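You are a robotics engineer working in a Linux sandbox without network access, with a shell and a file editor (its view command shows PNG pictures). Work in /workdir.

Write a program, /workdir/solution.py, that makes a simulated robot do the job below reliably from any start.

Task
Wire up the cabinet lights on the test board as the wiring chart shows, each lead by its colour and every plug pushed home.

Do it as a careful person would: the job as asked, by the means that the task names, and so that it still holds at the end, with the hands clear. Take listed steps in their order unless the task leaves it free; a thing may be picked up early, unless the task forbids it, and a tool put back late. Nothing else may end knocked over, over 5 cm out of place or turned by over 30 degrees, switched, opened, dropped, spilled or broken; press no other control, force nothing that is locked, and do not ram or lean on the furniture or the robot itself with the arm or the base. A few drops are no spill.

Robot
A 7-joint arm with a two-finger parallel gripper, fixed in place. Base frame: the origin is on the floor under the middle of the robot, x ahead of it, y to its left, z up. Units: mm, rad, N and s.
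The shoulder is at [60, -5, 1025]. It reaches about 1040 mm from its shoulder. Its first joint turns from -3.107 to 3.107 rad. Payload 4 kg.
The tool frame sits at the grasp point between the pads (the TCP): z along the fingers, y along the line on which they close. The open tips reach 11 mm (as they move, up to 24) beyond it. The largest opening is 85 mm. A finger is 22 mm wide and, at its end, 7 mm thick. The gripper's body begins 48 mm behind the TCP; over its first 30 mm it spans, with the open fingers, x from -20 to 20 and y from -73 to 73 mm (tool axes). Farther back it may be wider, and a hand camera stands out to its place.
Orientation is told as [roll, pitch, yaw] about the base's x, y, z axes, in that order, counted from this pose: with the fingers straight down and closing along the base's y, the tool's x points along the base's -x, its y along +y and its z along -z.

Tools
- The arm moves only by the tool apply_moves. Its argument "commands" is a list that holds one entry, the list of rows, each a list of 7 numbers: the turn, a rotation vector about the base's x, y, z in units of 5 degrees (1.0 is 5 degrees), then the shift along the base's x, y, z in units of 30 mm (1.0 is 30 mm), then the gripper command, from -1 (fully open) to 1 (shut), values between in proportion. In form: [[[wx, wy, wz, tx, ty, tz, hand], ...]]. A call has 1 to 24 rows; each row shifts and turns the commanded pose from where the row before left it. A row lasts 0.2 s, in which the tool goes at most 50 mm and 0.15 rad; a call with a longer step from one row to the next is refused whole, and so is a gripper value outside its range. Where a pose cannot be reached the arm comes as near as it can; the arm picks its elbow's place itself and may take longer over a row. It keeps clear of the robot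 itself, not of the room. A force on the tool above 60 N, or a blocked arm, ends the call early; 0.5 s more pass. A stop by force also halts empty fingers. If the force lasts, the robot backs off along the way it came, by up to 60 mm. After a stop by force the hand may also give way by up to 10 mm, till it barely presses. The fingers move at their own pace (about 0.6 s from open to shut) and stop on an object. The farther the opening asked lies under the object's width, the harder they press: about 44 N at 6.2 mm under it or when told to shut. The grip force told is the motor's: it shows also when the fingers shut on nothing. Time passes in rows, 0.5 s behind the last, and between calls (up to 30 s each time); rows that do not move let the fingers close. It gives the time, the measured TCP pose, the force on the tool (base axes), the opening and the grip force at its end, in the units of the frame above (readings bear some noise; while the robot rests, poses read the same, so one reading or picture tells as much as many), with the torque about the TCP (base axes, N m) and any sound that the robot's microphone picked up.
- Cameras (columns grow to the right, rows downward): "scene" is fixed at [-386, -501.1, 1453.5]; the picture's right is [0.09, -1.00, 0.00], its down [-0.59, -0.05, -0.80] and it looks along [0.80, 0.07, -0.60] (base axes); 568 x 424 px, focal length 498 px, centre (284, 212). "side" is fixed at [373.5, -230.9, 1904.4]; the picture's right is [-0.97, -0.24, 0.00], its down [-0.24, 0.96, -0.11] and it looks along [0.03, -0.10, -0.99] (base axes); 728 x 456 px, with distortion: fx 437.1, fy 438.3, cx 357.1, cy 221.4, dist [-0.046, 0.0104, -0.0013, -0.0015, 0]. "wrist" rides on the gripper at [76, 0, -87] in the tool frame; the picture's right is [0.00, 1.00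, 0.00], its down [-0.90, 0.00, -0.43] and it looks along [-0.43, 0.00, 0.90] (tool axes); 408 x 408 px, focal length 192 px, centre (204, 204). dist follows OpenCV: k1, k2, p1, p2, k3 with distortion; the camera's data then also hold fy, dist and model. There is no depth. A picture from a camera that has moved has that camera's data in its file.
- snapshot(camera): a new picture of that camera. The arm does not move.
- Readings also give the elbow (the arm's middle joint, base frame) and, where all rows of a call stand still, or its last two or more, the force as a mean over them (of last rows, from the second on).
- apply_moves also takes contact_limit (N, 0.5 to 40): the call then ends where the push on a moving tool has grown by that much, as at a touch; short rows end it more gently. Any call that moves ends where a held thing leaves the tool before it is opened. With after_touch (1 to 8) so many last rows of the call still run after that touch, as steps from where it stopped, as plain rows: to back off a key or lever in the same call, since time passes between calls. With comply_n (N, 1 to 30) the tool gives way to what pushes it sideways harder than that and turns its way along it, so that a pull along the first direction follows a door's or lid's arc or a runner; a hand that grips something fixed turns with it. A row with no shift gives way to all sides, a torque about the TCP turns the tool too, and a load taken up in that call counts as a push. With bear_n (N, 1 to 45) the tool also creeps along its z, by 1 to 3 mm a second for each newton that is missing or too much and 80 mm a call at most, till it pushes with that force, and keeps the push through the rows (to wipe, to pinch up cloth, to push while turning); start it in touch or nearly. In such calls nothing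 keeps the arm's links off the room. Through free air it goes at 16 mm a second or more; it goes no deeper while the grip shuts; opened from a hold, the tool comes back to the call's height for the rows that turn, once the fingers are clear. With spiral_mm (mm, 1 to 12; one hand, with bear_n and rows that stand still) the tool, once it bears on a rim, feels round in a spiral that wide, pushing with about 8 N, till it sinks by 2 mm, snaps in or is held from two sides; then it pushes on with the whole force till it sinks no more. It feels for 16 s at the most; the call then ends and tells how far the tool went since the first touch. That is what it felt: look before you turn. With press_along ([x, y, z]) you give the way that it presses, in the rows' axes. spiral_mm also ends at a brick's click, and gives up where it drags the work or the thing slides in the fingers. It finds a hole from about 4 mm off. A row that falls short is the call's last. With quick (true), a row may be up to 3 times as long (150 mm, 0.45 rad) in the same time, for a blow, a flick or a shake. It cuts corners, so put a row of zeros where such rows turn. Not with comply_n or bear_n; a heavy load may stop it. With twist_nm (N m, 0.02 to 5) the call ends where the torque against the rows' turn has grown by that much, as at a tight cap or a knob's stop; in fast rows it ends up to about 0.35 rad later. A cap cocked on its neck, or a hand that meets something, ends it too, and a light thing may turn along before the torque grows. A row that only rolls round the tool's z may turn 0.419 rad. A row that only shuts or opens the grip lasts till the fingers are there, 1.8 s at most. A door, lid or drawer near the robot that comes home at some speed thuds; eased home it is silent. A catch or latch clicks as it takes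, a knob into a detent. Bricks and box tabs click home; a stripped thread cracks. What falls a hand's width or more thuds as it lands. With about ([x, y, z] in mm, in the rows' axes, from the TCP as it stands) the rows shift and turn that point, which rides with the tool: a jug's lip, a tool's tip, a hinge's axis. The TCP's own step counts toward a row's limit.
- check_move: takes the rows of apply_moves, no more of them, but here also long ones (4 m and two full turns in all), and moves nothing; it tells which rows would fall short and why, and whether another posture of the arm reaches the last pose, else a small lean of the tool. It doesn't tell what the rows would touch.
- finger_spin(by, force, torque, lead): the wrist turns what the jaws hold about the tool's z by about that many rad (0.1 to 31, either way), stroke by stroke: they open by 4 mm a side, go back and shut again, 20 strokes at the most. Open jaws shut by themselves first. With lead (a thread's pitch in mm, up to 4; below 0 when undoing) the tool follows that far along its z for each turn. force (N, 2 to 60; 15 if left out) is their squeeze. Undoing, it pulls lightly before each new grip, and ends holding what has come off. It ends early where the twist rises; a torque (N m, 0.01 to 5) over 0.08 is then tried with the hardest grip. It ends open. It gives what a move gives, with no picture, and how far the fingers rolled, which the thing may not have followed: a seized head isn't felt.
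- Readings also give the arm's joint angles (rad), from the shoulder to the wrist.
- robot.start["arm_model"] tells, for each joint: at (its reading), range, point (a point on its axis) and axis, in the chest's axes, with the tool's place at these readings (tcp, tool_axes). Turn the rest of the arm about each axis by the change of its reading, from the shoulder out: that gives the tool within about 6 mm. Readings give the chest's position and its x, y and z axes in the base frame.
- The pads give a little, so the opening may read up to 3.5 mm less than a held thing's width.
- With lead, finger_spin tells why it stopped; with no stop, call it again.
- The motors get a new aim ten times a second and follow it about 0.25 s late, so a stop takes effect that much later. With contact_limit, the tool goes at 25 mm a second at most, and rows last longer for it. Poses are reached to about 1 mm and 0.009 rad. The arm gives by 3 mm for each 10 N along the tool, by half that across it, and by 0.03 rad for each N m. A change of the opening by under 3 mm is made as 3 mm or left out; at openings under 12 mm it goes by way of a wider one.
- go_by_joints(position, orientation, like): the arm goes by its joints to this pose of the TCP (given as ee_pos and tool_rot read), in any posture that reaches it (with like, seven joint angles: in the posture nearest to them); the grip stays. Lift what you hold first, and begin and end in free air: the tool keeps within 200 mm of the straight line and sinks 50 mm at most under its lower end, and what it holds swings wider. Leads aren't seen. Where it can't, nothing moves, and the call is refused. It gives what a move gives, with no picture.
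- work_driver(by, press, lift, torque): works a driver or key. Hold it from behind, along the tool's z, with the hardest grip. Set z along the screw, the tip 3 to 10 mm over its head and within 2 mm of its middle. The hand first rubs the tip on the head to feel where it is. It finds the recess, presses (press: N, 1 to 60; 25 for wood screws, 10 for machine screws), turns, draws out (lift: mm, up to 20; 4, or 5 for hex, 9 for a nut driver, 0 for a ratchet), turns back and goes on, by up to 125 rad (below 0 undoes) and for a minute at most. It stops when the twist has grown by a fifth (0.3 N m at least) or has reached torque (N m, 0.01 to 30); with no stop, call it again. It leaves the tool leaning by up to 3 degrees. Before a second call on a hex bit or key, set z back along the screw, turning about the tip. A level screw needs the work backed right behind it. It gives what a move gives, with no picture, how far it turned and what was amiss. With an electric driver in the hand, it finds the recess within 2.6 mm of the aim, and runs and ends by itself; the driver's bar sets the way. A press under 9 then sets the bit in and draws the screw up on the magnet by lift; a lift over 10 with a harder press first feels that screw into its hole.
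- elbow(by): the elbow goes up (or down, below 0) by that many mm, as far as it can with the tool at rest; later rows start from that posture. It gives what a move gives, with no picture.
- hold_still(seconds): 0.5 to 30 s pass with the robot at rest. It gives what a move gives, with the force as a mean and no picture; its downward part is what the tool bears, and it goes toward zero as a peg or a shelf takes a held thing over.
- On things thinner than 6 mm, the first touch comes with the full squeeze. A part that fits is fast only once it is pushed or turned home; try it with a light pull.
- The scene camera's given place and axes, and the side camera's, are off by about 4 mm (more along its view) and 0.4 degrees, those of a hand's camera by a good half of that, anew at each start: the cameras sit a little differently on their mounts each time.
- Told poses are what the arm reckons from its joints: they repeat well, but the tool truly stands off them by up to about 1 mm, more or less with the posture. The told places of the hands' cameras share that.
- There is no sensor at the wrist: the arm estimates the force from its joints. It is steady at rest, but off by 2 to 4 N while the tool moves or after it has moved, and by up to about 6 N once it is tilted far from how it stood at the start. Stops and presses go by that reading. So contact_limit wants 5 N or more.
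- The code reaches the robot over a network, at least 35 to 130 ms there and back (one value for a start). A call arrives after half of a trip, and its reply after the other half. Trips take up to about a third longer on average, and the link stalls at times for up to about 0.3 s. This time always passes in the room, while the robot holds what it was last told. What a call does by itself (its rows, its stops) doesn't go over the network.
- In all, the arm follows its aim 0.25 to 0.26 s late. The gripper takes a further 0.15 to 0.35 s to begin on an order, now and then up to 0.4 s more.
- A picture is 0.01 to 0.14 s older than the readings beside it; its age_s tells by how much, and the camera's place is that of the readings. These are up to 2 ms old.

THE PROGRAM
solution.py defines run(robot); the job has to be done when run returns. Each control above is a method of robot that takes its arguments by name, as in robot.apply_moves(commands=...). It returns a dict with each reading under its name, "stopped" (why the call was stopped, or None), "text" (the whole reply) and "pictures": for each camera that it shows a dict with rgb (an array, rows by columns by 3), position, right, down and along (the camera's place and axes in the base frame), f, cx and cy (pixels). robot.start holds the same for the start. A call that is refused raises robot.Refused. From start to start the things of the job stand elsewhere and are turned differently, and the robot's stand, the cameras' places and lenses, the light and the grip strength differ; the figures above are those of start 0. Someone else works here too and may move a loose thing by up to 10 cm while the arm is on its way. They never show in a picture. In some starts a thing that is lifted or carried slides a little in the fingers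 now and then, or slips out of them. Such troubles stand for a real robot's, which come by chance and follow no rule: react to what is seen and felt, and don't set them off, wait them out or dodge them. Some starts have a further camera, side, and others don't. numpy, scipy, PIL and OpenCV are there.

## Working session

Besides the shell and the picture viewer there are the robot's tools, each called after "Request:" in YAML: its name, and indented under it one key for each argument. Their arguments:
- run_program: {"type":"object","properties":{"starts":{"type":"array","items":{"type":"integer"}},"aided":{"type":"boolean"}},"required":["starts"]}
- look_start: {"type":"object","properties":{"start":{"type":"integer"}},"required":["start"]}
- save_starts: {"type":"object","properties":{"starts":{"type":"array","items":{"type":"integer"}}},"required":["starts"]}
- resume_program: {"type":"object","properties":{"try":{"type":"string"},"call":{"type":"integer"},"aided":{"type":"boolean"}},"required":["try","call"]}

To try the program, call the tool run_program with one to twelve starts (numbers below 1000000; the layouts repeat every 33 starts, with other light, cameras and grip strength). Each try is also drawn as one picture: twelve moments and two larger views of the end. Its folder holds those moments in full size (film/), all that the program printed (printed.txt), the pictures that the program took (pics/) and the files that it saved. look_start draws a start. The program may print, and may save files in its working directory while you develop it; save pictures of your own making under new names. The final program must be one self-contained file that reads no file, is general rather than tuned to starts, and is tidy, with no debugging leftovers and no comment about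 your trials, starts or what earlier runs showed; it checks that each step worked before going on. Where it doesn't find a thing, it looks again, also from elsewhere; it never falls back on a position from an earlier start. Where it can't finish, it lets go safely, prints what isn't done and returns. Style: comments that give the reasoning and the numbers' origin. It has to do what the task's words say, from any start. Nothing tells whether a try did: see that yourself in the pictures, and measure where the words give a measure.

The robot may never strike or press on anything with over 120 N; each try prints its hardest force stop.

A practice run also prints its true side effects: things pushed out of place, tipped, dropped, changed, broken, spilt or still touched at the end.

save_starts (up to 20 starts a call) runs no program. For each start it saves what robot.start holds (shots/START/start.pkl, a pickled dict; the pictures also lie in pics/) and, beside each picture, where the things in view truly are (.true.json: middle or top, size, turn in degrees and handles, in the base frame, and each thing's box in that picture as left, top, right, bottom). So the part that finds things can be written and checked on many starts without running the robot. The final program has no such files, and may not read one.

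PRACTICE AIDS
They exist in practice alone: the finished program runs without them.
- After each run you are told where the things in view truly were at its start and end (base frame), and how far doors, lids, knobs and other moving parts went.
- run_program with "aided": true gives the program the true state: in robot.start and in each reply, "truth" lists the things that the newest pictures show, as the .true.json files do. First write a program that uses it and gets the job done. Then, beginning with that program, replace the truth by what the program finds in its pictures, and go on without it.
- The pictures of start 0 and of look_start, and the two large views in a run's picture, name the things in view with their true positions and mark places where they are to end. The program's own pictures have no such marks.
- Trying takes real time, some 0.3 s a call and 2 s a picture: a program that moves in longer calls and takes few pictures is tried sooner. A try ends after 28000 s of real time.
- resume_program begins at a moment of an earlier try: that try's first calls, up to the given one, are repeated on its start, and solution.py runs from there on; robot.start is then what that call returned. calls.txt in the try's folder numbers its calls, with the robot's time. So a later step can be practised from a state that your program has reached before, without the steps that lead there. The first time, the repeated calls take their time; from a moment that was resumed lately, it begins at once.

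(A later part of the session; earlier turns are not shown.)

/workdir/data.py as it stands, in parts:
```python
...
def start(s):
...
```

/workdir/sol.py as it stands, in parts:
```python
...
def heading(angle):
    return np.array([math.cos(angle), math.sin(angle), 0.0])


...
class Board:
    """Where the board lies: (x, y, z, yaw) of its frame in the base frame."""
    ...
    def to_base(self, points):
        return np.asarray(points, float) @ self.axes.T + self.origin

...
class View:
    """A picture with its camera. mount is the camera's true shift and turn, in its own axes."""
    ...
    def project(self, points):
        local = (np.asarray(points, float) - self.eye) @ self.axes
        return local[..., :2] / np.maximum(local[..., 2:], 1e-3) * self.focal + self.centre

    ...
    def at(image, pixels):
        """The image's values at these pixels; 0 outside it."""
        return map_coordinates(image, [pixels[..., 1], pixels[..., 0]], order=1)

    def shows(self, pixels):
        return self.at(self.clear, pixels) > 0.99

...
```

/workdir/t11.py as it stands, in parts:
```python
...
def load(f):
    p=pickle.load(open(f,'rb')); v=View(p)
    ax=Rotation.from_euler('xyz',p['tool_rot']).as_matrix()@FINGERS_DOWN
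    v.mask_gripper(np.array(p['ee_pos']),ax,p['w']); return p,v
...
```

```bash
cd /workdir && cat src/g_job.py
```

```text
# ---------------------------------------------------------------------------------------------
# The job
# ---------------------------------------------------------------------------------------------

GRIP_OPENING = 28.0  # 8 mm to spare each side of a plug, yet it fits between plugs 38 mm apart
TRAVEL_Z = 95.0  # TCP over the board: the tips pass 30 mm over the devices
CARRY_Z = 52.0  # a carried plug's middle: the tips pass just over the devices, the cord stays slack
LANE_V = -70.0  # plugs are carried along here, 27 mm of air between barrel and devices
MOST_LEAN = math.radians(36)  # beyond it the camera comes down on the board
MOST_PULL = 11.0  # N; well over the force reading's error, half of what makes the board slide
HOME = np.array([0.0, -PLUG_HALF_LENGTH, 0.0])  # a seated plug's middle, from its socket's mouth
MOST_GAP = 2.3  # half of the 4.6 mm that a plug stands out while it rests against its catch
BUTTING = 6.8  # a plug stops 4.6 mm short at the catch and 10 at the face; its place in the hand is known to 2

# What the fingers hold: its width, its middle in the tool frame, the lean that keeps it level and,
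# for a cord, how far ahead its plug is.
Held = namedtuple("Held", "width middle lean ahead", defaults=[0.0])


class BoardMoved(Setback):
    """The board is no longer where it was measured."""


def grip_place(plug, lean):
    """The TCP that grips a lying plug.

    The tips' lowest corner stays 1.5 mm over the board and their foremost 4 mm behind the body's
    front, clear of the socket's face.
    """
    sin, cos = math.sin(lean), math.cos(lean)
    return (plug.middle + heading(plug.azimuth) * (PLUG_HALF_LENGTH - 4 - TIP_REACH * sin - FINGER_HALF_WIDTH * cos)
            + UP * (1.5 - PLUG_HALF_WIDTH + TIP_REACH * cos + FINGER_HALF_WIDTH * sin))


class Job:
    """Measures the board, reads the chart, then finds, carries, pushes home and checks plug after plug."""

    def __init__(self, robot):
        self.robot, self.arm = robot, Arm(robot)
        self.safe_height = self.arm.shoulder[2] + 55  # the tips pass over a chart standing on the table
        self.board = None
        self.wiring = None  # each socket's colour
        self.plugged = set()  # sockets with a plug in them
        self.home = set()  # those of them whose plug was seen to be home
        self.expected = {}  # the (u, v) at which each lead's loose end is expected
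        self.held = None
        self.grips = 0  # how often the fingers have come down on a lead
        self.dead_ends = []  # for the socket in hand: places where a plug was tried for in vain,
        self.tows = 0  # and how often its cord was

    @property
    def forward(self):
        return self.board.yaw + math.pi / 2

    @property
    def empty(self):
        return [k for k in range(len(SOCKETS)) if k not in self.plugged]

    def plugged_with(self, colour):
        return [k for k in self.plugged if self.wiring[k] == colour]

    def seated_plug(self, k):
        return Plug(self.board.to_base(SOCKETS[k] + HOME), self.forward)

    # ----- Getting about and looking -----

    def rise(self):
        """Straight up to the travel height, if the hand is below it."""
        level = self.board.origin[2] + TRAVEL_Z
        if self.arm.tcp[2] < level - 10:
            self.arm.move(np.array([*self.arm.tcp[:2], level]), stride=25)

    def fly(self, tcp, azimuth, lean):
        """Takes the empty hand to a pose by way of the travel height."""
        self.rise()
        if not self.arm.wrist_turned_over:  # a far leaning hand can straighten the wrist, and it tips back
            u = self.board.from_base(self.arm.tcp)[0]
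            self.arm.move(self.board.to_base([u / 2, LANE_V, 2 * TRAVEL_Z]))
            self.arm.turn_wrist_over(self.arm.bearing(self.board.origin), self.safe_height)
        level = self.board.origin[2] + TRAVEL_Z
        if tcp[2] < level - 10:
            self.arm.travel(np.array([*tcp[:2], level]), azimuth, lean)
        self.arm.travel(tcp, azimuth, lean)

    def view_of(self, point, distance, azimuth, least_lean=0.0, slant=0.3):
        """A picture of a point, leaning as far as the reach needs.

        slant is the sight line's angle to the fingers; 0.3 puts the point just clear of their tips.
        """
        sight = self.arm.camera + distance * np.array([-math.sin(slant), 0, math.cos(slant)])
        for lean in np.arange(least_lean, math.radians(60), 0.02):
            tcp = point - tool_axes(azimuth, lean) @ sight
            if self.arm.reaches(tcp, azimuth, lean):
                self.fly(tcp, azimuth, lean)
                return self.arm.look()
        raise Setback("a place to look at is out of reach")

    def overview(self, u, v=20.0):
        """From 270 mm a picture takes in the board's width and 280 mm to either side."""
        return self.view_of(self.board.to_base([u, v, 0]), 270, self.forward)

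    def scene_view(self):
        return View(self.robot.snapshot(camera="scene")["pictures"]["scene"])

    # ----- The board and the chart -----

    def find_board(self):
        """Finds the board roughly, with the fixed camera; failing that the hand looks round too."""
        heights = np.arange(560.0, 1001.0, 20)  # from a low table to a high bench
        self.board, score = search_board([View(self.robot.start["pictures"]["scene"])], heights)
        views = []
        for bearing in (0.0, 0.8, 1.5, 0.0, -0.8, -1.5):  # a picture spans 1.6 rad of the table
            if score > 0.7:  # the board scores 0.8 and more, other woodwork under 0.6
                break
            self.arm.turn_wrist_over(bearing, self.safe_height)
            views.append(self.arm.look())
            self.board, score = search_board(views + [self.scene_view()], heights)
        if score <= 0.7:
            raise Setback("the test board isn't to be seen")
        self.arm.turn_wrist_over(self.arm.bearing(self.board.origin), self.safe_height)

    def feel_height(self):
        """The height of the board's top, by two light touches: pictures tell it only to about 6 mm."""
        heights = []
        self.arm.opening = 0
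        for u in (-140, 140):  # in front of the devices, feeling from their height on down
            self.fly(self.board.to_base([u, LANE_V - 10, TIP_REACH + 40]), self.forward, 0)
            self.arm.move(self.arm.tcp - 52 * UP, stride=2.2, contact_limit=5)
            if not self.arm.reading["stopped"]:
                raise BoardMoved("the fingertips didn't meet the board")
            heights.append(self.arm.tcp[2] - TIP_REACH)
        self.arm.opening = WIDE_OPEN
        return min(min(heights) + 0.5, np.mean(heights))  # one that is much higher met a lead

    def survey(self):
        """Measures the board and the camera's mounting together, and notes where the leads lie."""
        self.arm.opening = WIDE_OPEN
        ends = (-330, 330)
        wide = [self.overview(u) for u in ends]
        rough, _ = search_board(wide, self.board.origin[2] + np.arange(-40, 41, 10))
        # The search steps by 0.044 rad, and the gap in its pattern lets it settle up to 20 mm too low.
        # From that far off an edge can latch onto a cord, so the fit sets out from several poses.
        guesses = [Board(rough.pose + [0, 0, higher, swing]) for higher in (0, 10, 20) for swing in (-0.015, 0.015)]
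        self.board, _, fitting, _ = max((fit_board(wide, guess, [15, 15, 15, 0.03]) for guess in guesses),
                                        key=lambda fit: fit[2])
        if fitting < 0.5:  # 0.7 and more where it is right
            raise BoardMoved("the board's outline doesn't fit the pictures")
        self.board = Board([*self.board.origin[:2], self.feel_height(), self.board.yaw])
        # The mounting's error tells from the board's only when the hand is turned and leant.
        close = [self.view_of(self.board.to_base([u, -20, 20]), 170, self.forward + swing, lean)
                 for u, swing, lean in ((170, 0.0, 0.4), (70, 0.7, 0.15), (0, -0.7, 0.15), (-130, 0.0, 0.15))]
        self.board, mount, fitting, mouths = fit_board(wide + close, self.board, [15, 15, 0.3, 0.03],
                                                       self.empty, self.arm.mount)
        if fitting < 0.6 or mouths < len(self.empty) / 2:
            raise BoardMoved("the board doesn't show clearly enough to be measured")
        self.arm.mount = mount
        for colour in COLOURS:
            plugs = [plug for view, u in zip(wide, ends)
                     for plug in self.loose_plugs(view, colour, self.board.to_base([u, 0, 0]), 260)]
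            clearest = max(filter(self.on_board, plugs), key=lambda plug: plug.match, default=None)
            self.expected[colour] = self.board.from_base(clearest.middle)[:2] if clearest else (0.0, 0.0)

    def locate_board(self):
        """Surveys the board till it works; each go takes its pictures from where the last one put it."""
        for _ in range(4):
            try:
                return self.survey()
            except Setback as setback:
                print("Measuring the board again:", setback)
        raise Setback("the board can't be measured")

    def follow_board(self, view):
        """The board is loose and may have slid: draws it onto the view."""
        leeway = [1.5, 1.5, 0.005, 0.002]  # its height was felt and stays; one view mustn't overrule the survey
        board, _, fitting, mouths = fit_board([view], self.board, leeway, self.empty, reaches=(6, 4, 3))
        if fitting < 0.4 and not mouths:
            raise BoardMoved("the board isn't where it was")
        self.board = board

    def read_wiring(self):
        """Reads the chart in the fixed camera's picture or, where that fails, with the hand's."""
        self.wiring = read_chart(View(self.robot.start["pictures"]["scene"]), self.board)
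        for u, distance in ((0, 420), (-120, 420), (120, 420), (0, 520)):
            if self.wiring:
                return
            self.fly(self.board.to_base([u, LANE_V, 3 * TRAVEL_Z]), self.forward, 0)
            view = self.view_of(self.board.to_base(CHART_ROW + [u, 0, 0]), distance, self.forward, least_lean=0.6)
            self.wiring = read_chart(view, self.board) or read_chart(self.scene_view(), self.board)
        if not self.wiring:
            raise Setback("the wiring chart can't be read")

    # ----- Finding a plug -----

    def on_board(self, plug):
        return self.board.from_base(plug.middle)[2] > 0

    def loose_plugs(self, view, colour, around, radius):
        """The plugs of a colour that the view shows near a point: none in a socket, none beyond its lead's reach."""
        homes = self.board.to_base(SOCKETS[self.plugged_with(colour)] + HOME)
        return [plug for plug in find_plugs(view, self.board, colour, around, radius)
                if all(np.linalg.norm(np.cross(home - view.eye, view.rays(view.project(plug.middle)))) > 14
                       and np.linalg.norm(home - plug.middle) < CORD_LENGTH + 2 * CORD_START for home in homes)]

    def failures_at(self, plug):
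        return sum(np.linalg.norm(plug.middle - place) < 20 for place in self.dead_ends)

    def search_plug(self, colour):
        """Looks over the board, from where it is expected outward, for a loose plug of this colour."""
        near_u, near_v = np.clip(self.expected[colour], (-350, -20), (350, 50))
        doubtful = []
        for u, v in [(near_u, near_v), (near_u / 2, -110), (-330, 30), (0, 30), (330, 30)]:
            view = self.overview(u, v)
            self.follow_board(view)
            for_sure = []
            for plug in self.loose_plugs(view, colour, self.board.to_base([u, v, 0]), 260):
                # A plug in plain view fills 0.7 and more of its outline, but shadows and dark clutter
                # beside the board can pass for a black one.
                clear = plug.match > 0.68 and (colour != "black" or self.on_board(plug)) and self.failures_at(plug) < 4
                (for_sure if clear else doubtful).append(plug)
            if for_sure:  # the one nearer the sockets, unless it has given trouble
                return min(for_sure,
                           key=lambda plug: abs(self.board.from_base(plug.middle)[0]) + 40 * self.failures_at(plug))
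        return max((plug for plug in doubtful if not self.failures_at(plug)), key=lambda plug: plug.match, default=None)

    def leans_for(self, plug):
        """The leans with which the arm reaches the plug and can lift it by 60 mm, least first."""
        return [lean for lean in np.arange(0, MOST_LEAN, 0.02)
                if self.arm.reaches(grip_place(plug, lean) + 60 * UP, plug.azimuth, lean)]

    def measure_plug(self, colour, plug):
        """Looks at the plug from one side and then from just above its grip; gives it and that view."""
        self.arm.opening = GRIP_OPENING
        sights, lean = [], self.leans_for(plug)[0]
        for aside, above in ((95, 62), (0, 42)):  # the sight lines cross at some 30 degrees
            side = heading(plug.azimuth + math.pi / 2)
            side *= np.sign(side @ (self.arm.shoulder - plug.middle))
            place = grip_place(plug, lean) + aside * side + above * UP
            place[2] = max(place[2], self.board.origin[2] + TIP_REACH + above + 2)  # the tips clear the devices
            (self.arm.travel if sights else self.fly)(place, plug.azimuth, lean)
            view = self.arm.look()
            nearby = [seen for seen in self.loose_plugs(view, colour, plug.middle, 80)
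                      if np.linalg.norm(seen.middle - plug.middle) < (25 if sights else 45)]
            sights.append((view, *view.likeness(colour, self.board)))
            # The hand's shadow can spoil the match; for a plug that was seen here before, a weaker one will do.
            plug = min(nearby or [fit_plug(sights[-1:], colour, plug)],
                       key=lambda seen: np.linalg.norm(seen.middle - plug.middle))
            if plug.match < 0.5:
                raise Setback("the plug isn't where it was")
        both = fit_plug(sights, colour, plug)
        if both.match < 0.5:
            raise Setback("the two views of the plug don't agree")
        # The views tell height and dip only to 5 mm and 0.2 rad; within that the plug is taken to lie flat.
        higher = both.middle[2] - plug.middle[2]
        if higher > -8:  # not down on the table, so a tilted plug rests on its edge at the lowest
            both.middle[2] = max(both.middle[2], plug.middle[2] + PLUG_HALF_LENGTH * abs(both.dip))
        return (plug if -8 < higher < 5 and abs(both.dip) < 0.2 else both), view

    # ----- Gripping -----

    def has_room(self, plug, lean, opening):
        """Whether the hand can come down on the plug past the board, the devices and other seated plugs."""
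        gap, half = opening / 2, FINGER_HALF_WIDTH
        finger = [(x, y, z) for x in np.linspace(-half, half, 4) for y in (gap, gap + FINGER_THICKNESS)
                  for z in (23, 4, -15)]
        knuckle = [(x, gap + y, -22) for x in (-half, half) for y in (15, 30)]
< truncated lines 267-268 >
...inger + knuckle + camera) * [1, side, 1] for side in (1, -1)])
        points = self.board.from_base(grip_place(plug, lean) + outline @ tool_axes(plug.azimuth, lean).T)[:, None]
        blocks = np.array([*BLOCKS, *(SOCKETS[k] + [[-6, -36, -6], [6, 0, 6]] for k in self.plugged)])
        beside = ((points[..., :2] < blocks[:, 0, :2] - 2) | (points[..., :2] > blocks[:, 1, :2] + 2)).any(2)
        return (beside | (points[..., 2] > blocks[:, 1, 2])).all()

    @staticmethod
    def crowding(view, leads, plug, width, opening):
        """The share of a finger's way down and in that leads take up; a crossing cord makes about 0.17."""
        across = np.arange(width / 2 + 4, opening / 2 + FINGER_THICKNESS + 1)
        way = np.stack(np.meshgrid(np.arange(-15, 12, 1.5), across, [-4, 6]), -1)
        return max(view.at(leads, view.project(plug.middle + (way * [1, side, 1]) @ plug.axes.T)).mean()
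                   for side in (1, -1))

    def plan_grip(self, view, spots, width):
        """The first of the spots on a lead that the fingers can take: (its index, lean, opening) or None."""
        # Shadows can pass for black, so that colour counts only once there is a seated plug to spare.
        colours = [colour for colour in COLOURS if colour != "black" or self.plugged_with(colour)]
        leads = np.max([np.multiply(*view.likeness(colour, self.board)) > 0.7 for colour in colours], 0).astype(float)
        most_crowding = 0.07 + 0.04 * self.tows
        for index, spot in enumerate(spots):
            for lean in self.leans_for(spot)[:16:5]:
                for opening in (GRIP_OPENING, 22, 18):  # 18 still leaves 3 mm each side of a plug known to 1
                    if (spot.match > 0.4 and self.has_room(spot, lean, opening)
                            and self.crowding(view, leads, spot, width, opening) < most_crowding):
                        return index, lean, opening
        return None

    def grip(self, spot, width, lean, opening):
        """Comes down on a plug or cord and shuts the fingers on it."""
        self.grips += 1
        place = grip_place(spot, lean)
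        above = np.array([*place[:2], max(place[2] + 42, self.board.origin[2] + TIP_REACH + 44)])
        if np.linalg.norm(above - self.arm.tcp) > 25:
            self.fly(above, spot.azimuth, lean)
        if opening != self.arm.opening:
            self.arm.set_opening(opening)
        self.arm.travel(above, spot.azimuth, lean, within=0.8)
        # The tips have to get under a cord's middle, so for that they come down till they touch.
        lower = 1.5 if width < PLUG_HALF_WIDTH else 0.0
        self.arm.move(place - lower * UP, spot.azimuth, lean, stride=5, within=1.5, contact_limit=7)
        if np.linalg.norm(self.arm.tcp - place) > 3:
            raise Setback("the fingers met something on their way down")
        self.arm.set_opening(0)
        if not self.arm.holds(width):
            raise Setback("the fingers missed their hold")
        middle = (spot.middle - self.arm.tcp) @ self.arm.axes
        middle[1] = 0  # the pads centre it and square it up
        self.held = Held(width, middle, lean - spot.dip)

    def let_go(self):
        self.held = None
        if self.arm.opening == 0:
            self.arm.set_opening(GRIP_OPENING)
        self.rise()

    # ----- Carrying -----

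    @property
    def held_spot(self):
        return self.board.from_base(self.arm.tcp + self.arm.axes @ self.held.middle)

    def shift(self, spot, azimuth=None, stride=20, contact_limit=MOST_PULL, **options):
        """Moves what is held, level, towards a spot in the board's frame; tells whether it got there."""
        azimuth = self.forward if azimuth is None else azimuth
        tcp = self.board.to_base(spot) - tool_axes(azimuth, self.held.lean) @ self.held.middle
        arrived = self.arm.move(tcp, azimuth, self.held.lean, stride, contact_limit=contact_limit, **options)
        if not self.arm.holds(self.held.width):
            self.held = None
            raise Setback("the lead slipped out of the fingers")
        return arrived

    def carry(self, spot, azimuth=None, **options):
        """A shift that has to get there."""
        if not self.shift(spot, azimuth, **options):
            raise Setback("the lead is caught, or the hand is in the way of something")

    def lift_into_lane(self, height=CARRY_Z):
        """Lifts what is held and, from beside the devices, takes it round their corner."""
        u, v, _ = self.held_spot
        self.carry([u, v, height], self.arm.attitude[0])
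        if v > -20:
            self.carry([u, -20, height])
            self.carry([u - 30 * np.sign(u), LANE_V, height])

    def bring(self, k):
        """Takes the held plug round the front of the devices to socket k."""
        u, v, _ = self.held_spot
        side = 1 if u > SOCKETS[k, 0] else -1
        self.lift_into_lane()
        # Drawn along by nearly the cord's length, the lead's other plug follows out in front of the
        # devices; by all of it, the bow of the cord would take that plug over the board's edge.
        beyond = u - (CORD_LENGTH - 15) * side
        if v > -20 and not self.plugged_with(self.wiring[k]) and (SOCKETS[k, 0] - beyond) * side > 0:
            self.carry([beyond, LANE_V, CARRY_Z])
            side = -side
        self.carry([SOCKETS[k, 0] + 55 * side, LANE_V + 13, CARRY_Z])  # from here the socket shows beside the fingers
        self.follow_board(self.arm.look())
        self.carry([SOCKETS[k, 0], LANE_V + 13, CARRY_Z - 15])

    def set_down(self, k):
        """Lays the plug for socket k, held itself or by its cord, on a clear spot in the lane."""
        colour, ahead = self.wiring[k], self.held.ahead
        anchor = np.mean(SOCKETS[self.plugged_with(colour), 0].tolist() or [self.expected[colour][0]])
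        # Within the cord's easy reach, 75 mm from the cords of seated plugs, else near the socket.
        spots = [u for u in range(-320, 321, 10) if 70 <= abs(u - anchor) <= 230]
        u = min(spots, key=lambda u: abs(u - SOCKETS[k, 0]) - 6 * min([75, *abs(u - SOCKETS[list(self.plugged), 0])]))
        slant = -0.7 * np.sign(u - anchor)  # outward, the way the stiff cord wants to lie
        along = heading(math.pi / 2 + slant)
        spot = np.array([u, LANE_V - 5, PLUG_HALF_WIDTH]) - ahead * along
        height = CARRY_Z + min(ahead / 2, 50)  # a plug hangs from its cord
        self.lift_into_lane(height)
        self.carry([*(spot + ahead / 3 * along)[:2], height], self.forward + slant)
        self.shift(spot, self.forward + slant, stride=5, contact_limit=7)
        self.expected[colour] = (u, LANE_V)
        self.let_go()

    def tow(self, k, plug):
        """Moves a plug that the fingers can't get at, or that doesn't show, by its cord."""
        colour = self.wiring[k]
        if not plug and not self.plugged_with(colour):
            raise Setback("no loose plug is to be seen")
        known = plug or self.seated_plug(self.plugged_with(colour)[0])
        # From straight above, the cord's unknown height hardly shifts it in the picture.
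        view = self.view_of(known.middle - 70 * heading(known.azimuth), 230, self.forward, slant=0.0)
        cord = trace_cord(view, self.board, colour, known)
        if not plug:  # followed from the seated plug; take it near where it ends, 60 mm from that plug at least
            cord = [Plug(spot.middle, spot.azimuth + math.pi, match=spot.match) for spot in cord[:4:-1]]
        skipped = 3 * (self.tows % 3)  # try another place each time
        plan = self.plan_grip(view, cord[skipped:], 2 * CORD_RADIUS)
        self.tows += 1
        if not plan:
            raise Setback("there is no room for the fingers along the cord")
        index, lean, opening = plan
        spot = cord[skipped + index]
        self.grip(spot, 2 * CORD_RADIUS, lean, opening)
        self.held = self.held._replace(ahead=CORD_START + CORD_STEP * (skipped + index + 1))
        # First back and a little up, out from under seated plugs and away from the devices.
        self.carry(self.board.from_base(spot.middle - 25 * heading(spot.azimuth) + 12 * UP), spot.azimuth)
        self.set_down(k)

    # ----- Plugging in -----

    def push_home(self, k, offset=np.zeros(3)):
        """Pushes the plug straight in; gives how far it stopped short of home.

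        The catch takes about 12 N and the loose board slides from about 22 N. The first push stays
        well under that, and only a second may go on to the board's limit.
        """
        home = SOCKETS[k] + HOME + offset
        for limit in (19, 24):
            self.shift(home + [0, 14, 0], stride=1.5, contact_limit=limit, within=20)
            short = home[1] - self.held_spot[1]
            if not self.arm.reading["stopped"]:  # still pressing: ease off by the arm's give of 0.6 mm a newton
                push = -np.array(self.arm.reading["contact_force"]) @ heading(self.forward)
                self.arm.run_rows([(np.zeros(3), -0.6 * max(push - 2, 0) * heading(self.forward))])
            if not 2 < short < BUTTING:
                break
        return short

    def insert(self, k):
        """The mouth guides a barrel in from 2 mm off; where it butts, aim higher, lower and to the sides."""
        for offset in np.array([(0, 0, 0), (0, 0, 3), (0, 0, -3), (2.5, 0, 0), (-2.5, 0, 0)]):
            self.shift(SOCKETS[k] + HOME + offset - [0, BARREL_LENGTH + 7, 0], stride=10, within=0.5)
            if self.push_home(k, offset) < BUTTING:
                self.plugged.add(k)
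                return self.let_go()
        self.carry([SOCKETS[k, 0], LANE_V + 13, SOCKETS[k, 2]])
        raise Setback("the plug doesn't enter its socket")

    def plug_in(self, k):
        """Finds a plug of socket k's colour and plugs it in, or first moves it to where that can be done."""
        colour = self.wiring[k]
        plug, plan = self.search_plug(colour), None
        if plug:
            self.dead_ends.append(plug.middle)
            if self.leans_for(plug) and self.failures_at(plug) != 3:  # twice by the plug, then by the cord
                plug, view = self.measure_plug(colour, plug)
                plan = self.plan_grip(view, [plug], 2 * PLUG_HALF_WIDTH)
        if not plan:
            return self.tow(k, plug)
        self.grip(plug, 2 * PLUG_HALF_WIDTH, *plan[1:])
        self.dead_ends.pop()
        self.expected[colour] = ((self.held_spot[0] + SOCKETS[k, 0]) / 2, LANE_V)  # its other plug follows part way
        self.bring(k)
        self.insert(k)

    def inspect(self, k):
        """Looks down on socket k and notes what it shows; gives the plug that is in it."""
        colour, sights = self.wiring[k], []
        self.home.discard(k)
        # A plug that fell out can lie right under its socket: for one that isn't home, a second
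        # view from 80 mm to the side tells its height.
        for sideways in (0, -80 * np.sign(SOCKETS[k, 0])):
            view = self.view_of(self.board.to_base(SOCKETS[k] + HOME + [sideways, 0, 0]), 155, self.forward, slant=-0.1)
            self.follow_board(view)
            sights.append((view, *view.likeness(colour, self.board)))
            plug = fit_plug(sights, colour, self.seated_plug(k))
            aside, gap, sag = SOCKETS[k] + HOME - self.board.from_base(plug.middle)
            askew = abs(wrapped(plug.azimuth - self.forward))
            # A socket holds its plug straight and 14 mm higher than it would lie on the board.
            in_line = plug.match > 0.4 and abs(aside) < 3 and abs(sag) < 7 and askew < 0.2
            if in_line and abs(gap) < MOST_GAP:
                self.home.add(k)
                break
        if not in_line or abs(gap) > BARREL_LENGTH - 1.5:
            self.plugged.discard(k)
            self.expected[colour] = (SOCKETS[k, 0], LANE_V)
            raise Setback("the plug isn't in its socket")
        return Plug(self.board.to_base(SOCKETS[k] + HOME - [0, gap, 0]), self.forward)

    def reseat(self, k, plug):
        """Takes a plug that stands out of its socket afresh and pushes it on."""
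        self.grip(plug, 2 * PLUG_HALF_WIDTH, min(self.leans_for(plug), default=MOST_LEAN), 22)
        self.push_home(k)
        self.let_go()

    def recover(self, k):
        """Frees the hand after a setback: what it holds goes on a clear spot, or else down where it is."""
        try:
            if self.held and k not in self.plugged:
                self.set_down(k)
        except Setback:
            if self.held:
                self.shift([*self.held_spot[:2], PLUG_HALF_WIDTH], self.arm.attitude[0], stride=5, contact_limit=7)
        finally:
            self.let_go()

    def connect(self, k):
        """Gets a plug of the right colour home in socket k, going back over what doesn't work."""
        self.dead_ends, self.tows = [], 0
        for _ in range(12):  # enough for a few slips, tows by the cord and fresh pushes in a row
            try:
                if k not in self.plugged:
                    self.plug_in(k)
                if k in self.plugged:
                    plug = self.inspect(k)
                    if k in self.home:
                        return
                    self.reseat(k, plug)
            except Setback as setback:
                print(f"{self.wiring[k]} plug, {SOCKET_NAMES[k]}: {setback}")
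                with suppress(Setback):
                    self.recover(k)
                if isinstance(setback, BoardMoved):
                    self.locate_board()

    def work(self):
        self.find_board()
        self.locate_board()
        self.read_wiring()
        # Inner leads first, as they lie in the outer ones' way; each to its farther socket first,
        # which draws its other plug out in front of the devices without crossing the cord.
        order = []
        for colour in sorted(COLOURS, key=lambda name: (self.expected[name][0] < 0, abs(self.expected[name][0]))):
            sockets = [k for k in self.empty if self.wiring[k] == colour]
            order += sorted(sockets, key=lambda k: -abs(SOCKETS[k, 0] - self.expected[colour][0]))
        for k in order:
            self.connect(k)
        # Work on one lead can pull on another: go over them all till a round needs no grip.
        for _ in range(3):
            grips = self.grips
            for k in range(len(SOCKETS)):
                self.connect(k)
            if self.grips == grips:
                break
        self.fly(self.board.to_base([0, LANE_V, 2.5 * TRAVEL_Z]), self.forward, 0)


def run(robot):
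    job = Job(robot)
    try:
        job.work()
    except Setback as setback:  # it comes with empty fingers: connect has laid down what they held
        print("Stopped:", setback)
        if job.board:
            with suppress(Setback):
                job.rise()
    for k, name in enumerate(SOCKET_NAMES):
        if k not in job.home:
            print("Not done: the plug for", name)
```

```bash
cd /workdir && cat > t24.py <<'E'
import pickle,glob,json,sys
from sol import *
def truth(n):
    for m in (n,n%33):
        for f in glob.glob('shots/%d/pics/*.true.json'%m):
            T=json.load(open(f)); T=T if isinstance(T,list) else T.get('things',T)
            P={t['name']:t for t in T if 'lead' in t['name']}
            if 'black lead' in P and 'blue lead' in P:
                a,b=np.array(P['black lead']['centre']),np.array(P['blue lead']['centre']); y=math.atan2(*(b-a)[1::-1])
                return (a+b)/2+31*heading(y+math.pi/2),y
def med(v,b,pts):
    px=v.project(b.to_base(np.array(pts,float))); ok=v.shows(px)
    if ok.sum()<5: return '   -     -     -  '
    return '%5.2f %5.2f %4.0f'%(np.median(v.at(v.red_by_blue,px[ok])),np.median(v.at(v.red_by_green,px[ok])),np.median(v.at(v.rgb.max(2),px[ok])))
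if __name__=='__main__':
  for d in sorted(glob.glob('shots/*'),key=lambda d:int(d[6:])):
    n=int(d[6:]); s=pickle.load(open(d+'/start.pkl','rb')); o,y=truth(n); t=Board([*o[:2],761,y])
    out=[]
    for c in ('scene','wrist','side'):
        if c not in s['pictures']: continue
        v=View(s['pictures'][c])
        wood=[(u,w,0) for u in range(-450,451,10) for w in (-115,-100,-85)]
        table=[(u,w,-21) for u in range(-450,451,10) for w in (-160,-175,160)]
        out.append(med(v,t,wood)+' / '+med(v,t,table))
    print('%7d'%n,' || '.join(out))
E
python t24.py
```

```text
      0  0.59  0.25  173 /  0.09  0.04   91 ||  0.58  0.26  231 /  0.11  0.07  135 ||  0.62  0.27  169 /  0.13  0.07   95
      1  0.50  0.22  177 /  0.06  0.03  105 ||  0.53  0.21  185 /  0.05  0.01  102 ||  0.54  0.23  194 /  0.05  0.02  107
      2  0.44  0.16  159 / -0.00 -0.02   91 ||  0.59  0.26  181 /  0.08  0.05  104 ||  0.52  0.24  173 /  0.05  0.03   98
      3  0.49  0.22  185 /  0.03  0.04  107 ||  0.44  0.19  193 / -0.03 -0.01  110 ||  0.45  0.19  191 / -0.03 -0.01  102
      4  0.41  0.17  173 / -0.05 -0.02  108 ||  0.37  0.21   95 /  0.07  0.04  105 ||  0.51  0.23  169 /  0.02  0.03   95
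      5  0.55  0.23  181 /  0.09  0.04  106 ||  0.65  0.27  171 /  0.17  0.07   97 ||  0.55  0.24  164 /  0.08  0.05   94
      6  0.50  0.22  192 /  0.05  0.04  113 ||  0.55  0.23  190 /  0.08  0.03  107 ||  0.54  0.24  187 /  0.06  0.03  100
      7  0.61  0.27  161 /  0.15  0.09   93 ||  0.52  0.22  191 /  0.14  0.09   80 ||  0.53  0.24  154 /  0.03  0.03   85
      8  0.54  0.24  194 /  0.08  0.05  116 ||  0.44  0.18  148 / -0.02 -0.02   85 ||  0.47  0.20  161 /  0.00  0.01   94
      9  0.51  0.22  164 /  0.00  0.01   87 ||  0.53  0.23  167 /  0.04  0.03   95 ||  0.52  0.23  177 /  0.07  0.03  105
     10  0.55  0.25  176 /  0.08  0.05  102 ||  0.57  0.26  168 /  0.07  0.05   94 ||  0.46  0.19  173 / -0.02 -0.01   99
     11  0.49  0.22  171 /  0.01  0.01   98 ||  0.41  0.17  182 / -0.05 -0.03  104 ||  0.54  0.24  175 /  0.08  0.05  105
     12  0.56  0.25  167 /  0.10  0.05   91 ||  0.52  0.24  177 /  0.04  0.04  100 ||  0.53  0.23  168 /  0.07  0.05   95
     13  0.55  0.25  187 /  0.08  0.06  110 ||  0.53  0.24  167 /  0.04  0.03   89 ||  0.53  0.25  168 /  0.06  0.05   93
     14  0.61  0.27  163 /  0.09  0.05   85 ||  0.52  0.21  189 /  0.05  0.01  116 ||  0.47  0.19  158 / -0.02 -0.02   90
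     15  0.45  0.19  170 / -0.02 -0.01   99 ||  0.53  0.24  187 /  0.09  0.06   91 ||  0.47  0.20  136 / -0.04 -0.01   79
     16  0.54  0.24  168 /  0.09  0.06  100 ||  0.53  0.23  177 /  0.13  0.07   89 ||  0.56  0.26  168 /  0.07  0.05   94
     17  0.56  0.25  179 /  0.11  0.07  107 ||  0.63  0.28  204 /  0.34  0.19   95 ||  0.60  0.26  176 /  0.11  0.06   98
     18  0.51  0.20  172 /  0.03  0.00   99 ||  0.53  0.23  168 /  0.20  0.11   90 ||  0.57  0.25  173 /  0.09  0.05   97
     19  0.49  0.23  179 /  0.03  0.04   97 ||  0.47  0.22  185 /  0.08  0.06  101 ||  0.48  0.21  204 /  0.01  0.01  103
     20  0.49  0.21  173 / -0.01 -0.01  101 ||  0.45  0.19  186 / -0.03 -0.02  115 ||  0.48  0.21  156 /  0.00  0.01  100
     21  0.53  0.25  187 /  0.08  0.07  114 ||  0.52  0.21  148 /  0.10  0.03   80 ||  0.49  0.20  178 /  0.01 -0.00   99
     22  0.49  0.22  165 /  0.03  0.02   97 ||  0.52  0.21  198 /  0.05  0.02  108 ||  0.60  0.27  185 /  0.11  0.06  101
     23  0.53  0.23  162 /  0.03  0.02   90 ||  0.56  0.23  160 /  0.06  0.03   93 ||  0.61  0.27  181 /  0.11  0.07   97
     24  0.54  0.24  202 /  0.05  0.03  105 ||  0.49  0.21  176 / -0.01  0.00  106 ||  0.47  0.19  168 / -0.02 -0.01   89
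     25  0.55  0.23  171 /  0.06  0.02   91 ||  0.49  0.21  164 /  0.01  0.01   93 ||  0.54  0.22  175 /  0.06  0.01   95
     26  0.46  0.20  169 /  0.00  0.01  104 ||  0.51  0.21  173 /  0.04  0.02  100 ||  0.50  0.21  163 /  0.00  0.00   90
     27  0.57  0.25  157 /  0.05  0.03   86 ||  0.47  0.20  179 / -0.04 -0.02  112 ||  0.59  0.28  167 /  0.09  0.07   95
     28  0.56  0.26  176 /  0.05  0.04   96 ||  0.46  0.20  179 / -0.02 -0.00  104 ||  0.51  0.23  180 /  0.04  0.03  104
     29  0.49  0.22  173 /  0.02  0.02  101 ||  0.46  0.21  236 /  0.01  0.01  135 ||  0.45  0.18  165 / -0.04 -0.03   95
     30  0.48  0.20  158 /  0.02  0.01   93 ||  0.56  0.24  185 /  0.07  0.04  105 ||  0.46  0.19  166 / -0.02 -0.01   99
     31  0.55  0.26  169 /  0.10  0.07  101 ||  0.56  0.25  149 /  0.08  0.05   85 ||  0.45  0.19  154 / -0.00  0.00   89
     32  0.51  0.24  194 /  0.12  0.07  113 ||  0.49  0.21  178 /  0.02  0.01  104 ||  0.52  0.23  196 /  0.05  0.03  104
  30277  0.56  0.24  169 /  0.07  0.03   93 ||  0.50  0.20  161 /  0.00 -0.01   90 ||  0.58  0.25  195 /  0.10  0.06  112
 400001  0.61  0.26  157 /  0.10  0.04   87 ||  0.38  0.15  182 / -0.10 -0.06  121 ||  0.50  0.20  184 /  0.00 -0.01   97
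 400102  0.44  0.18  174 / -0.00  0.00  106 ||  0.43  0.20  162 / -0.07 -0.01   95 ||  0.49  0.22  167 /  0.03  0.03   95
 400203  0.50  0.22  170 /  0.03  0.02   97 ||  0.49  0.22  181 /  0.02  0.02   81 ||  0.49  0.22  127 /  0.00  0.02   70
 400304  0.58  0.26  209 /  0.08  0.05  117 ||  0.55  0.24  182 /  0.06  0.03  108 ||  0.52  0.22  167 /  0.03  0.01   90
 400405  0.51  0.21  191 / -0.00 -0.01  105 ||  0.54  0.23  201 /  0.05  0.03  117 ||  0.39  0.16  185 / -0.10 -0.05  111
 400506  0.45  0.19  175 / -0.01  0.00  107 ||  0.50  0.21  183 /  0.06  0.02  101 ||  0.54  0.23  168 /  0.05  0.02   95
 400607  0.48  0.21  172 / -0.00  0.01  100 ||  0.46  0.20  181 /  0.01  0.01  112 ||  0.49  0.21  190 / -0.00  0.01  107
 400708  0.56  0.25  174 /  0.09  0.06  100 ||  0.43  0.18  173 / -0.05 -0.03   91 ||  0.44  0.19  175 / -0.04 -0.01  104
 400809  0.51  0.22  168 /  0.03  0.02   96 ||  0.44  0.19  191 /  0.00  0.00  102 ||  0.46  0.20  164 / -0.00  0.00   92
 400910  0.57  0.25  187 /  0.07  0.04  105 ||  0.54  0.25  188 /  0.05  0.04  110 ||  0.49  0.22  159 /  0.01  0.01   89
 401011  0.52  0.22  167 /  0.04  0.02   97 ||  0.51  0.22  200 /  0.19  0.10  109 ||  0.53  0.23  179 /  0.05  0.02  100
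 401112  0.46  0.19  167 /  0.02  0.01   98 ||  0.55  0.23  142 /  0.08  0.04   83 ||  0.64  0.28  183 /  0.15  0.07   99
 401213  0.55  0.25  185 /  0.07  0.05  107 ||  0.63  0.30  188 /  0.26  0.16   92 ||  0.57  0.26  174 /  0.08  0.06  102
 401314  0.57  0.25  154 /  0.05  0.02   89 ||  0.49  0.20  197 /  0.02  0.00  134 ||  0.53  0.24  169 /  0.06  0.04  118
 401415  0.43  0.18  159 / -0.03 -0.01   92 ||  0.49  0.21  183 /  0.03  0.02   98 ||  0.49  0.21  181 /  0.02  0.01   95
 401516  0.57  0.24  198 /  0.09  0.04  114 ||  0.52  0.23  186 /  0.05  0.04  103 ||  0.52  0.22  175 /  0.03  0.02   97
 401617  0.52  0.22  173 /  0.05  0.03  100 ||  0.50  0.22  148 /  0.03  0.02   88 ||  0.50  0.22  179 /  0.03  0.02  102
 401718  0.51  0.23  168 /  0.01  0.01   92 ||  0.61  0.25  177 /  0.11  0.05  104 ||  0.56  0.24  172 /  0.06  0.03   95
 401819  0.55  0.24  154 /  0.03  0.02   79 ||  0.50  0.22  204 /  0.01  0.01  118 ||  0.44  0.17  165 / -0.06 -0.04   98
 401920  0.50  0.20  186 /  0.05  0.01  110 ||  0.50  0.20  194 /  0.03  0.00  105 ||  0.52  0.22  212 /  0.04  0.02  116
 402021  0.51  0.24  142 /  0.07  0.06  100 ||  0.45  0.17  190 / -0.04 -0.04  128 ||  0.51  0.23  157 /  0.03  0.02   96
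 402122  0.47  0.19  165 / -0.04 -0.03   99 ||  0.54  0.25  201 /  0.09  0.06  129 ||  0.58  0.26  167 /  0.10  0.06  102
 402223  0.59  0.28  185 /  0.16  0.11  107 ||  0.44  0.18  206 / -0.01 -0.01  118 ||  0.53  0.24  164 /  0.09  0.06   80
 402324  0.49  0.20  185 / -0.02 -0.01  103 ||  0.46  0.20  210 / -0.02 -0.01  126 ||  0.45  0.19  176 / -0.04 -0.02   95
 402425  0.54  0.25  189 /  0.11  0.07  106 ||  0.49  0.21  182 /  0.01  0.01  103 ||  0.53  0.24  176 /  0.08  0.05  103
 402526  0.65  0.30  175 /  0.14  0.09   95 ||  0.53  0.24  152 /  0.03  0.03   85 ||  0.50  0.22  177 /  0.03  0.02   99
 402627  0.64  0.29  181 /  0.15  0.08  100 ||  0.60  0.27  173 /  0.09  0.06   97 ||  0.54  0.23  169 /  0.05  0.02   94
 402728  0.53  0.23  192 /  0.06  0.03  112 ||  0.55  0.24  170 /  0.07  0.04   96 ||  0.59  0.27  173 /  0.10  0.07  100
 402829  0.50  0.22  180 /  0.06  0.03  112 ||  0.51  0.22  170 /  0.04  0.02   91 ||  0.50  0.21  172 /  0.01 -0.00   99
 402930  0.54  0.23  176 /  0.09  0.04  102 ||  0.59  0.26  182 /  0.12  0.06  104 ||  0.56  0.24  176 /  0.08  0.04   91
 403031  0.45  0.17  175 / -0.02 -0.03  106 ||  0.54  0.25  182 /  0.17  0.14   82 ||  0.50  0.21  181 /  0.03  0.01   98
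 403132  0.48  0.20  178 /  0.01 -0.01   98 ||  0.52  0.23  187 /  0.13  0.10   65 ||  0.48  0.20  180 / -0.00 -0.01   99
 403233  0.80  0.39  195 /  0.30  0.18  108 ||  0.55  0.22  179 /  0.05  0.02  101 ||  0.50  0.21  198 /  0.02  0.00  104
 403334  0.56  0.25  161 /  0.05  0.04   92 ||  0.49  0.21  188 / -0.01 -0.00  121 ||  0.47  0.20  157 /  0.01  0.01   87
 403435  0.56  0.24  174 /  0.09  0.06  100 ||  0.53  0.23  180 /  0.03  0.02  101 ||  0.59  0.26  177 /  0.14  0.08  101
 403536  0.37  0.13  155 / -0.04 -0.05   92 ||  0.62  0.29  124 /  0.13  0.09   70 ||  0.50  0.22  154 /  0.04  0.03   69
 403637  0.55  0.24  189 /  0.10  0.06  114 ||  0.52  0.25  197 /  0.06  0.06  107 ||  0.57  0.25  173 /  0.09  0.04   98
 403738  0.56  0.24  183 /  0.10  0.04  107 ||  0.50  0.19  182 /  0.03 -0.01   97 ||  0.49  0.17  153 /  0.01 -0.03   88
 403839  0.50  0.22  157 / -0.02  0.00   88 ||  0.45  0.20  146 / -0.05 -0.01   88 ||  0.46  0.19  158 / -0.01 -0.01   96
 403940  0.51  0.23  180 /  0.02  0.02   99 ||  0.44  0.19  159 / -0.01 -0.00  107 ||  0.46  0.19  172 / -0.02 -0.01   98
```

```bash
cd /workdir && python -c "
import pickle,cv2,numpy as np
s=pickle.load(open('shots/403233/start.pkl','rb'))
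ims=[s['pictures'][c]['rgb'][...,::-1] for c in s['pictures']]
h=max(i.shape[0] for i in ims)
cv2.imwrite('v/a.png',np.hstack([np.pad(i,((0,h-i.shape[0]),(0,0),(0,0))) for i in ims]))
"
```

```text
(no output)
```

View /workdir/v/a.png

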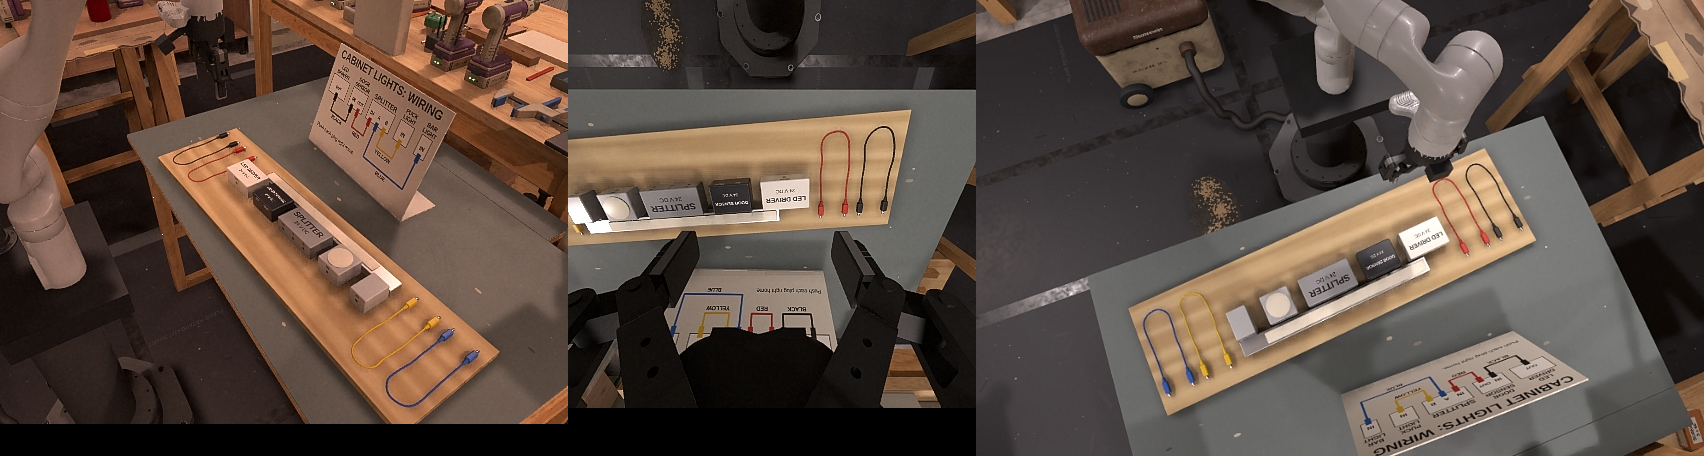

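```bash
cd /workdir && cat raw.py; ls runs | tail -20; ls runs/018_start2013/pics | head -8; cat > t25.py <<'E'
import glob,cv2,numpy as np,sys
for d in sorted(glob.glob('runs/018_*')):
    out=[]
    for f in sorted(glob.glob(d+'/pics/*wrist.png'))[::4]:
        im=cv2.GaussianBlur(cv2.imread(f).astype(np.float32),(0,0),1.5)+4
        rb=np.log(im[...,2]/im[...,0]); rg=np.log(im[...,2]/im[...,1])
        m=(rb>0.3)&(rb<0.9)&(rg<0.45)&(im.max(2)>100)
        out.append('%.2f'%np.median(rb[m]))
    print(d[9:].ljust(12),' '.join(out))
E
python t25.py
```

```text
import json,cv2,numpy as np
from sol import *
CAM=np.array([[0,1,0],[-.9,0,-.43],[-.43,0,.9]]); u_,_,w_=np.linalg.svd(CAM); CAM=u_@w_
def raw(d,n,w=28):
    p=json.load(open(d+'/pics/%03d_wrist.json'%n)); p['rgb']=cv2.imread(d+'/pics/%03d_wrist.png'%n)[...,::-1]
    v=View(p); ax=v.told_axes@CAM; v.mask_gripper(v.told_eye-ax@[76,0,-87],ax,w); return v
017_start111
017_start112
017_start113
017_start114
017_start115
018_start123456
018_start15842
018_start2013
018_start250001
018_start30277
018_start48555
018_start500017
018_start61234
018_start7411
018_start77779
018_start876543
018_start90210
020_start30277
021_start30277
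021_start5
000_scene.json
000_scene.png
000_side.json
000_side.png
000_wrist.json
000_wrist.png
005_wrist.json
005_wrist.png
start123456  0.53 0.54 0.55 0.53 0.54 0.54 0.54 0.53 0.53 0.54 0.53 0.54 0.53 0.53 0.54
start15842   0.61 0.61 0.63 0.61 0.62 0.62 0.62 0.63 0.62 0.61 0.61 0.62 0.61 0.61 0.61 0.61 0.63 0.61 0.62 0.64 0.62 0.62 0.63 0.62 0.61 0.63 0.61 0.61 0.62 0.61 0.63 0.62 0.62 0.64 0.62 0.62 0.62 0.62 0.62 0.64 0.62
start2013    0.50 0.52 0.51 0.52 0.52 0.52 0.51 0.52 0.50 0.53 0.51 0.51 0.52 0.51 0.51
start250001  0.48 0.49 0.49 0.48 0.48 0.48 0.49 0.48 0.48 0.48 0.49 0.49 0.49 0.48 0.49
start30277   0.49
start48555   0.48 0.49 0.49 0.48 0.48 0.49 0.49 0.49 0.47 0.49 0.48 0.49 0.49 0.48 0.48
start500017  0.58 0.59 0.59 0.58 0.58 0.58 0.58 0.58 0.57 0.59 0.59 0.59 0.59 0.59
start61234   0.50 0.51 0.51 0.50 0.51 0.51 0.50 0.51 0.50 0.52 0.50 0.51 0.51 0.51 0.51
start7411    0.57 0.57 0.59 0.57 0.57 0.60 0.59 0.58 0.58 0.59 0.58 0.60 0.58 0.58
start77779   0.42 0.43 0.43 0.43 0.43 0.45 0.44 0.42 0.43 0.44 0.42 0.44 0.43 0.43
start876543  0.51 0.52 0.52 0.51 0.51 0.51 0.52 0.51 0.51 0.50 0.52 0.52 0.51 0.51
start90210   0.49 0.49 0.50 0.49 0.49 0.49 0.50 0.49 0.49 0.49 0.50 0.50 0.49 0.49
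```

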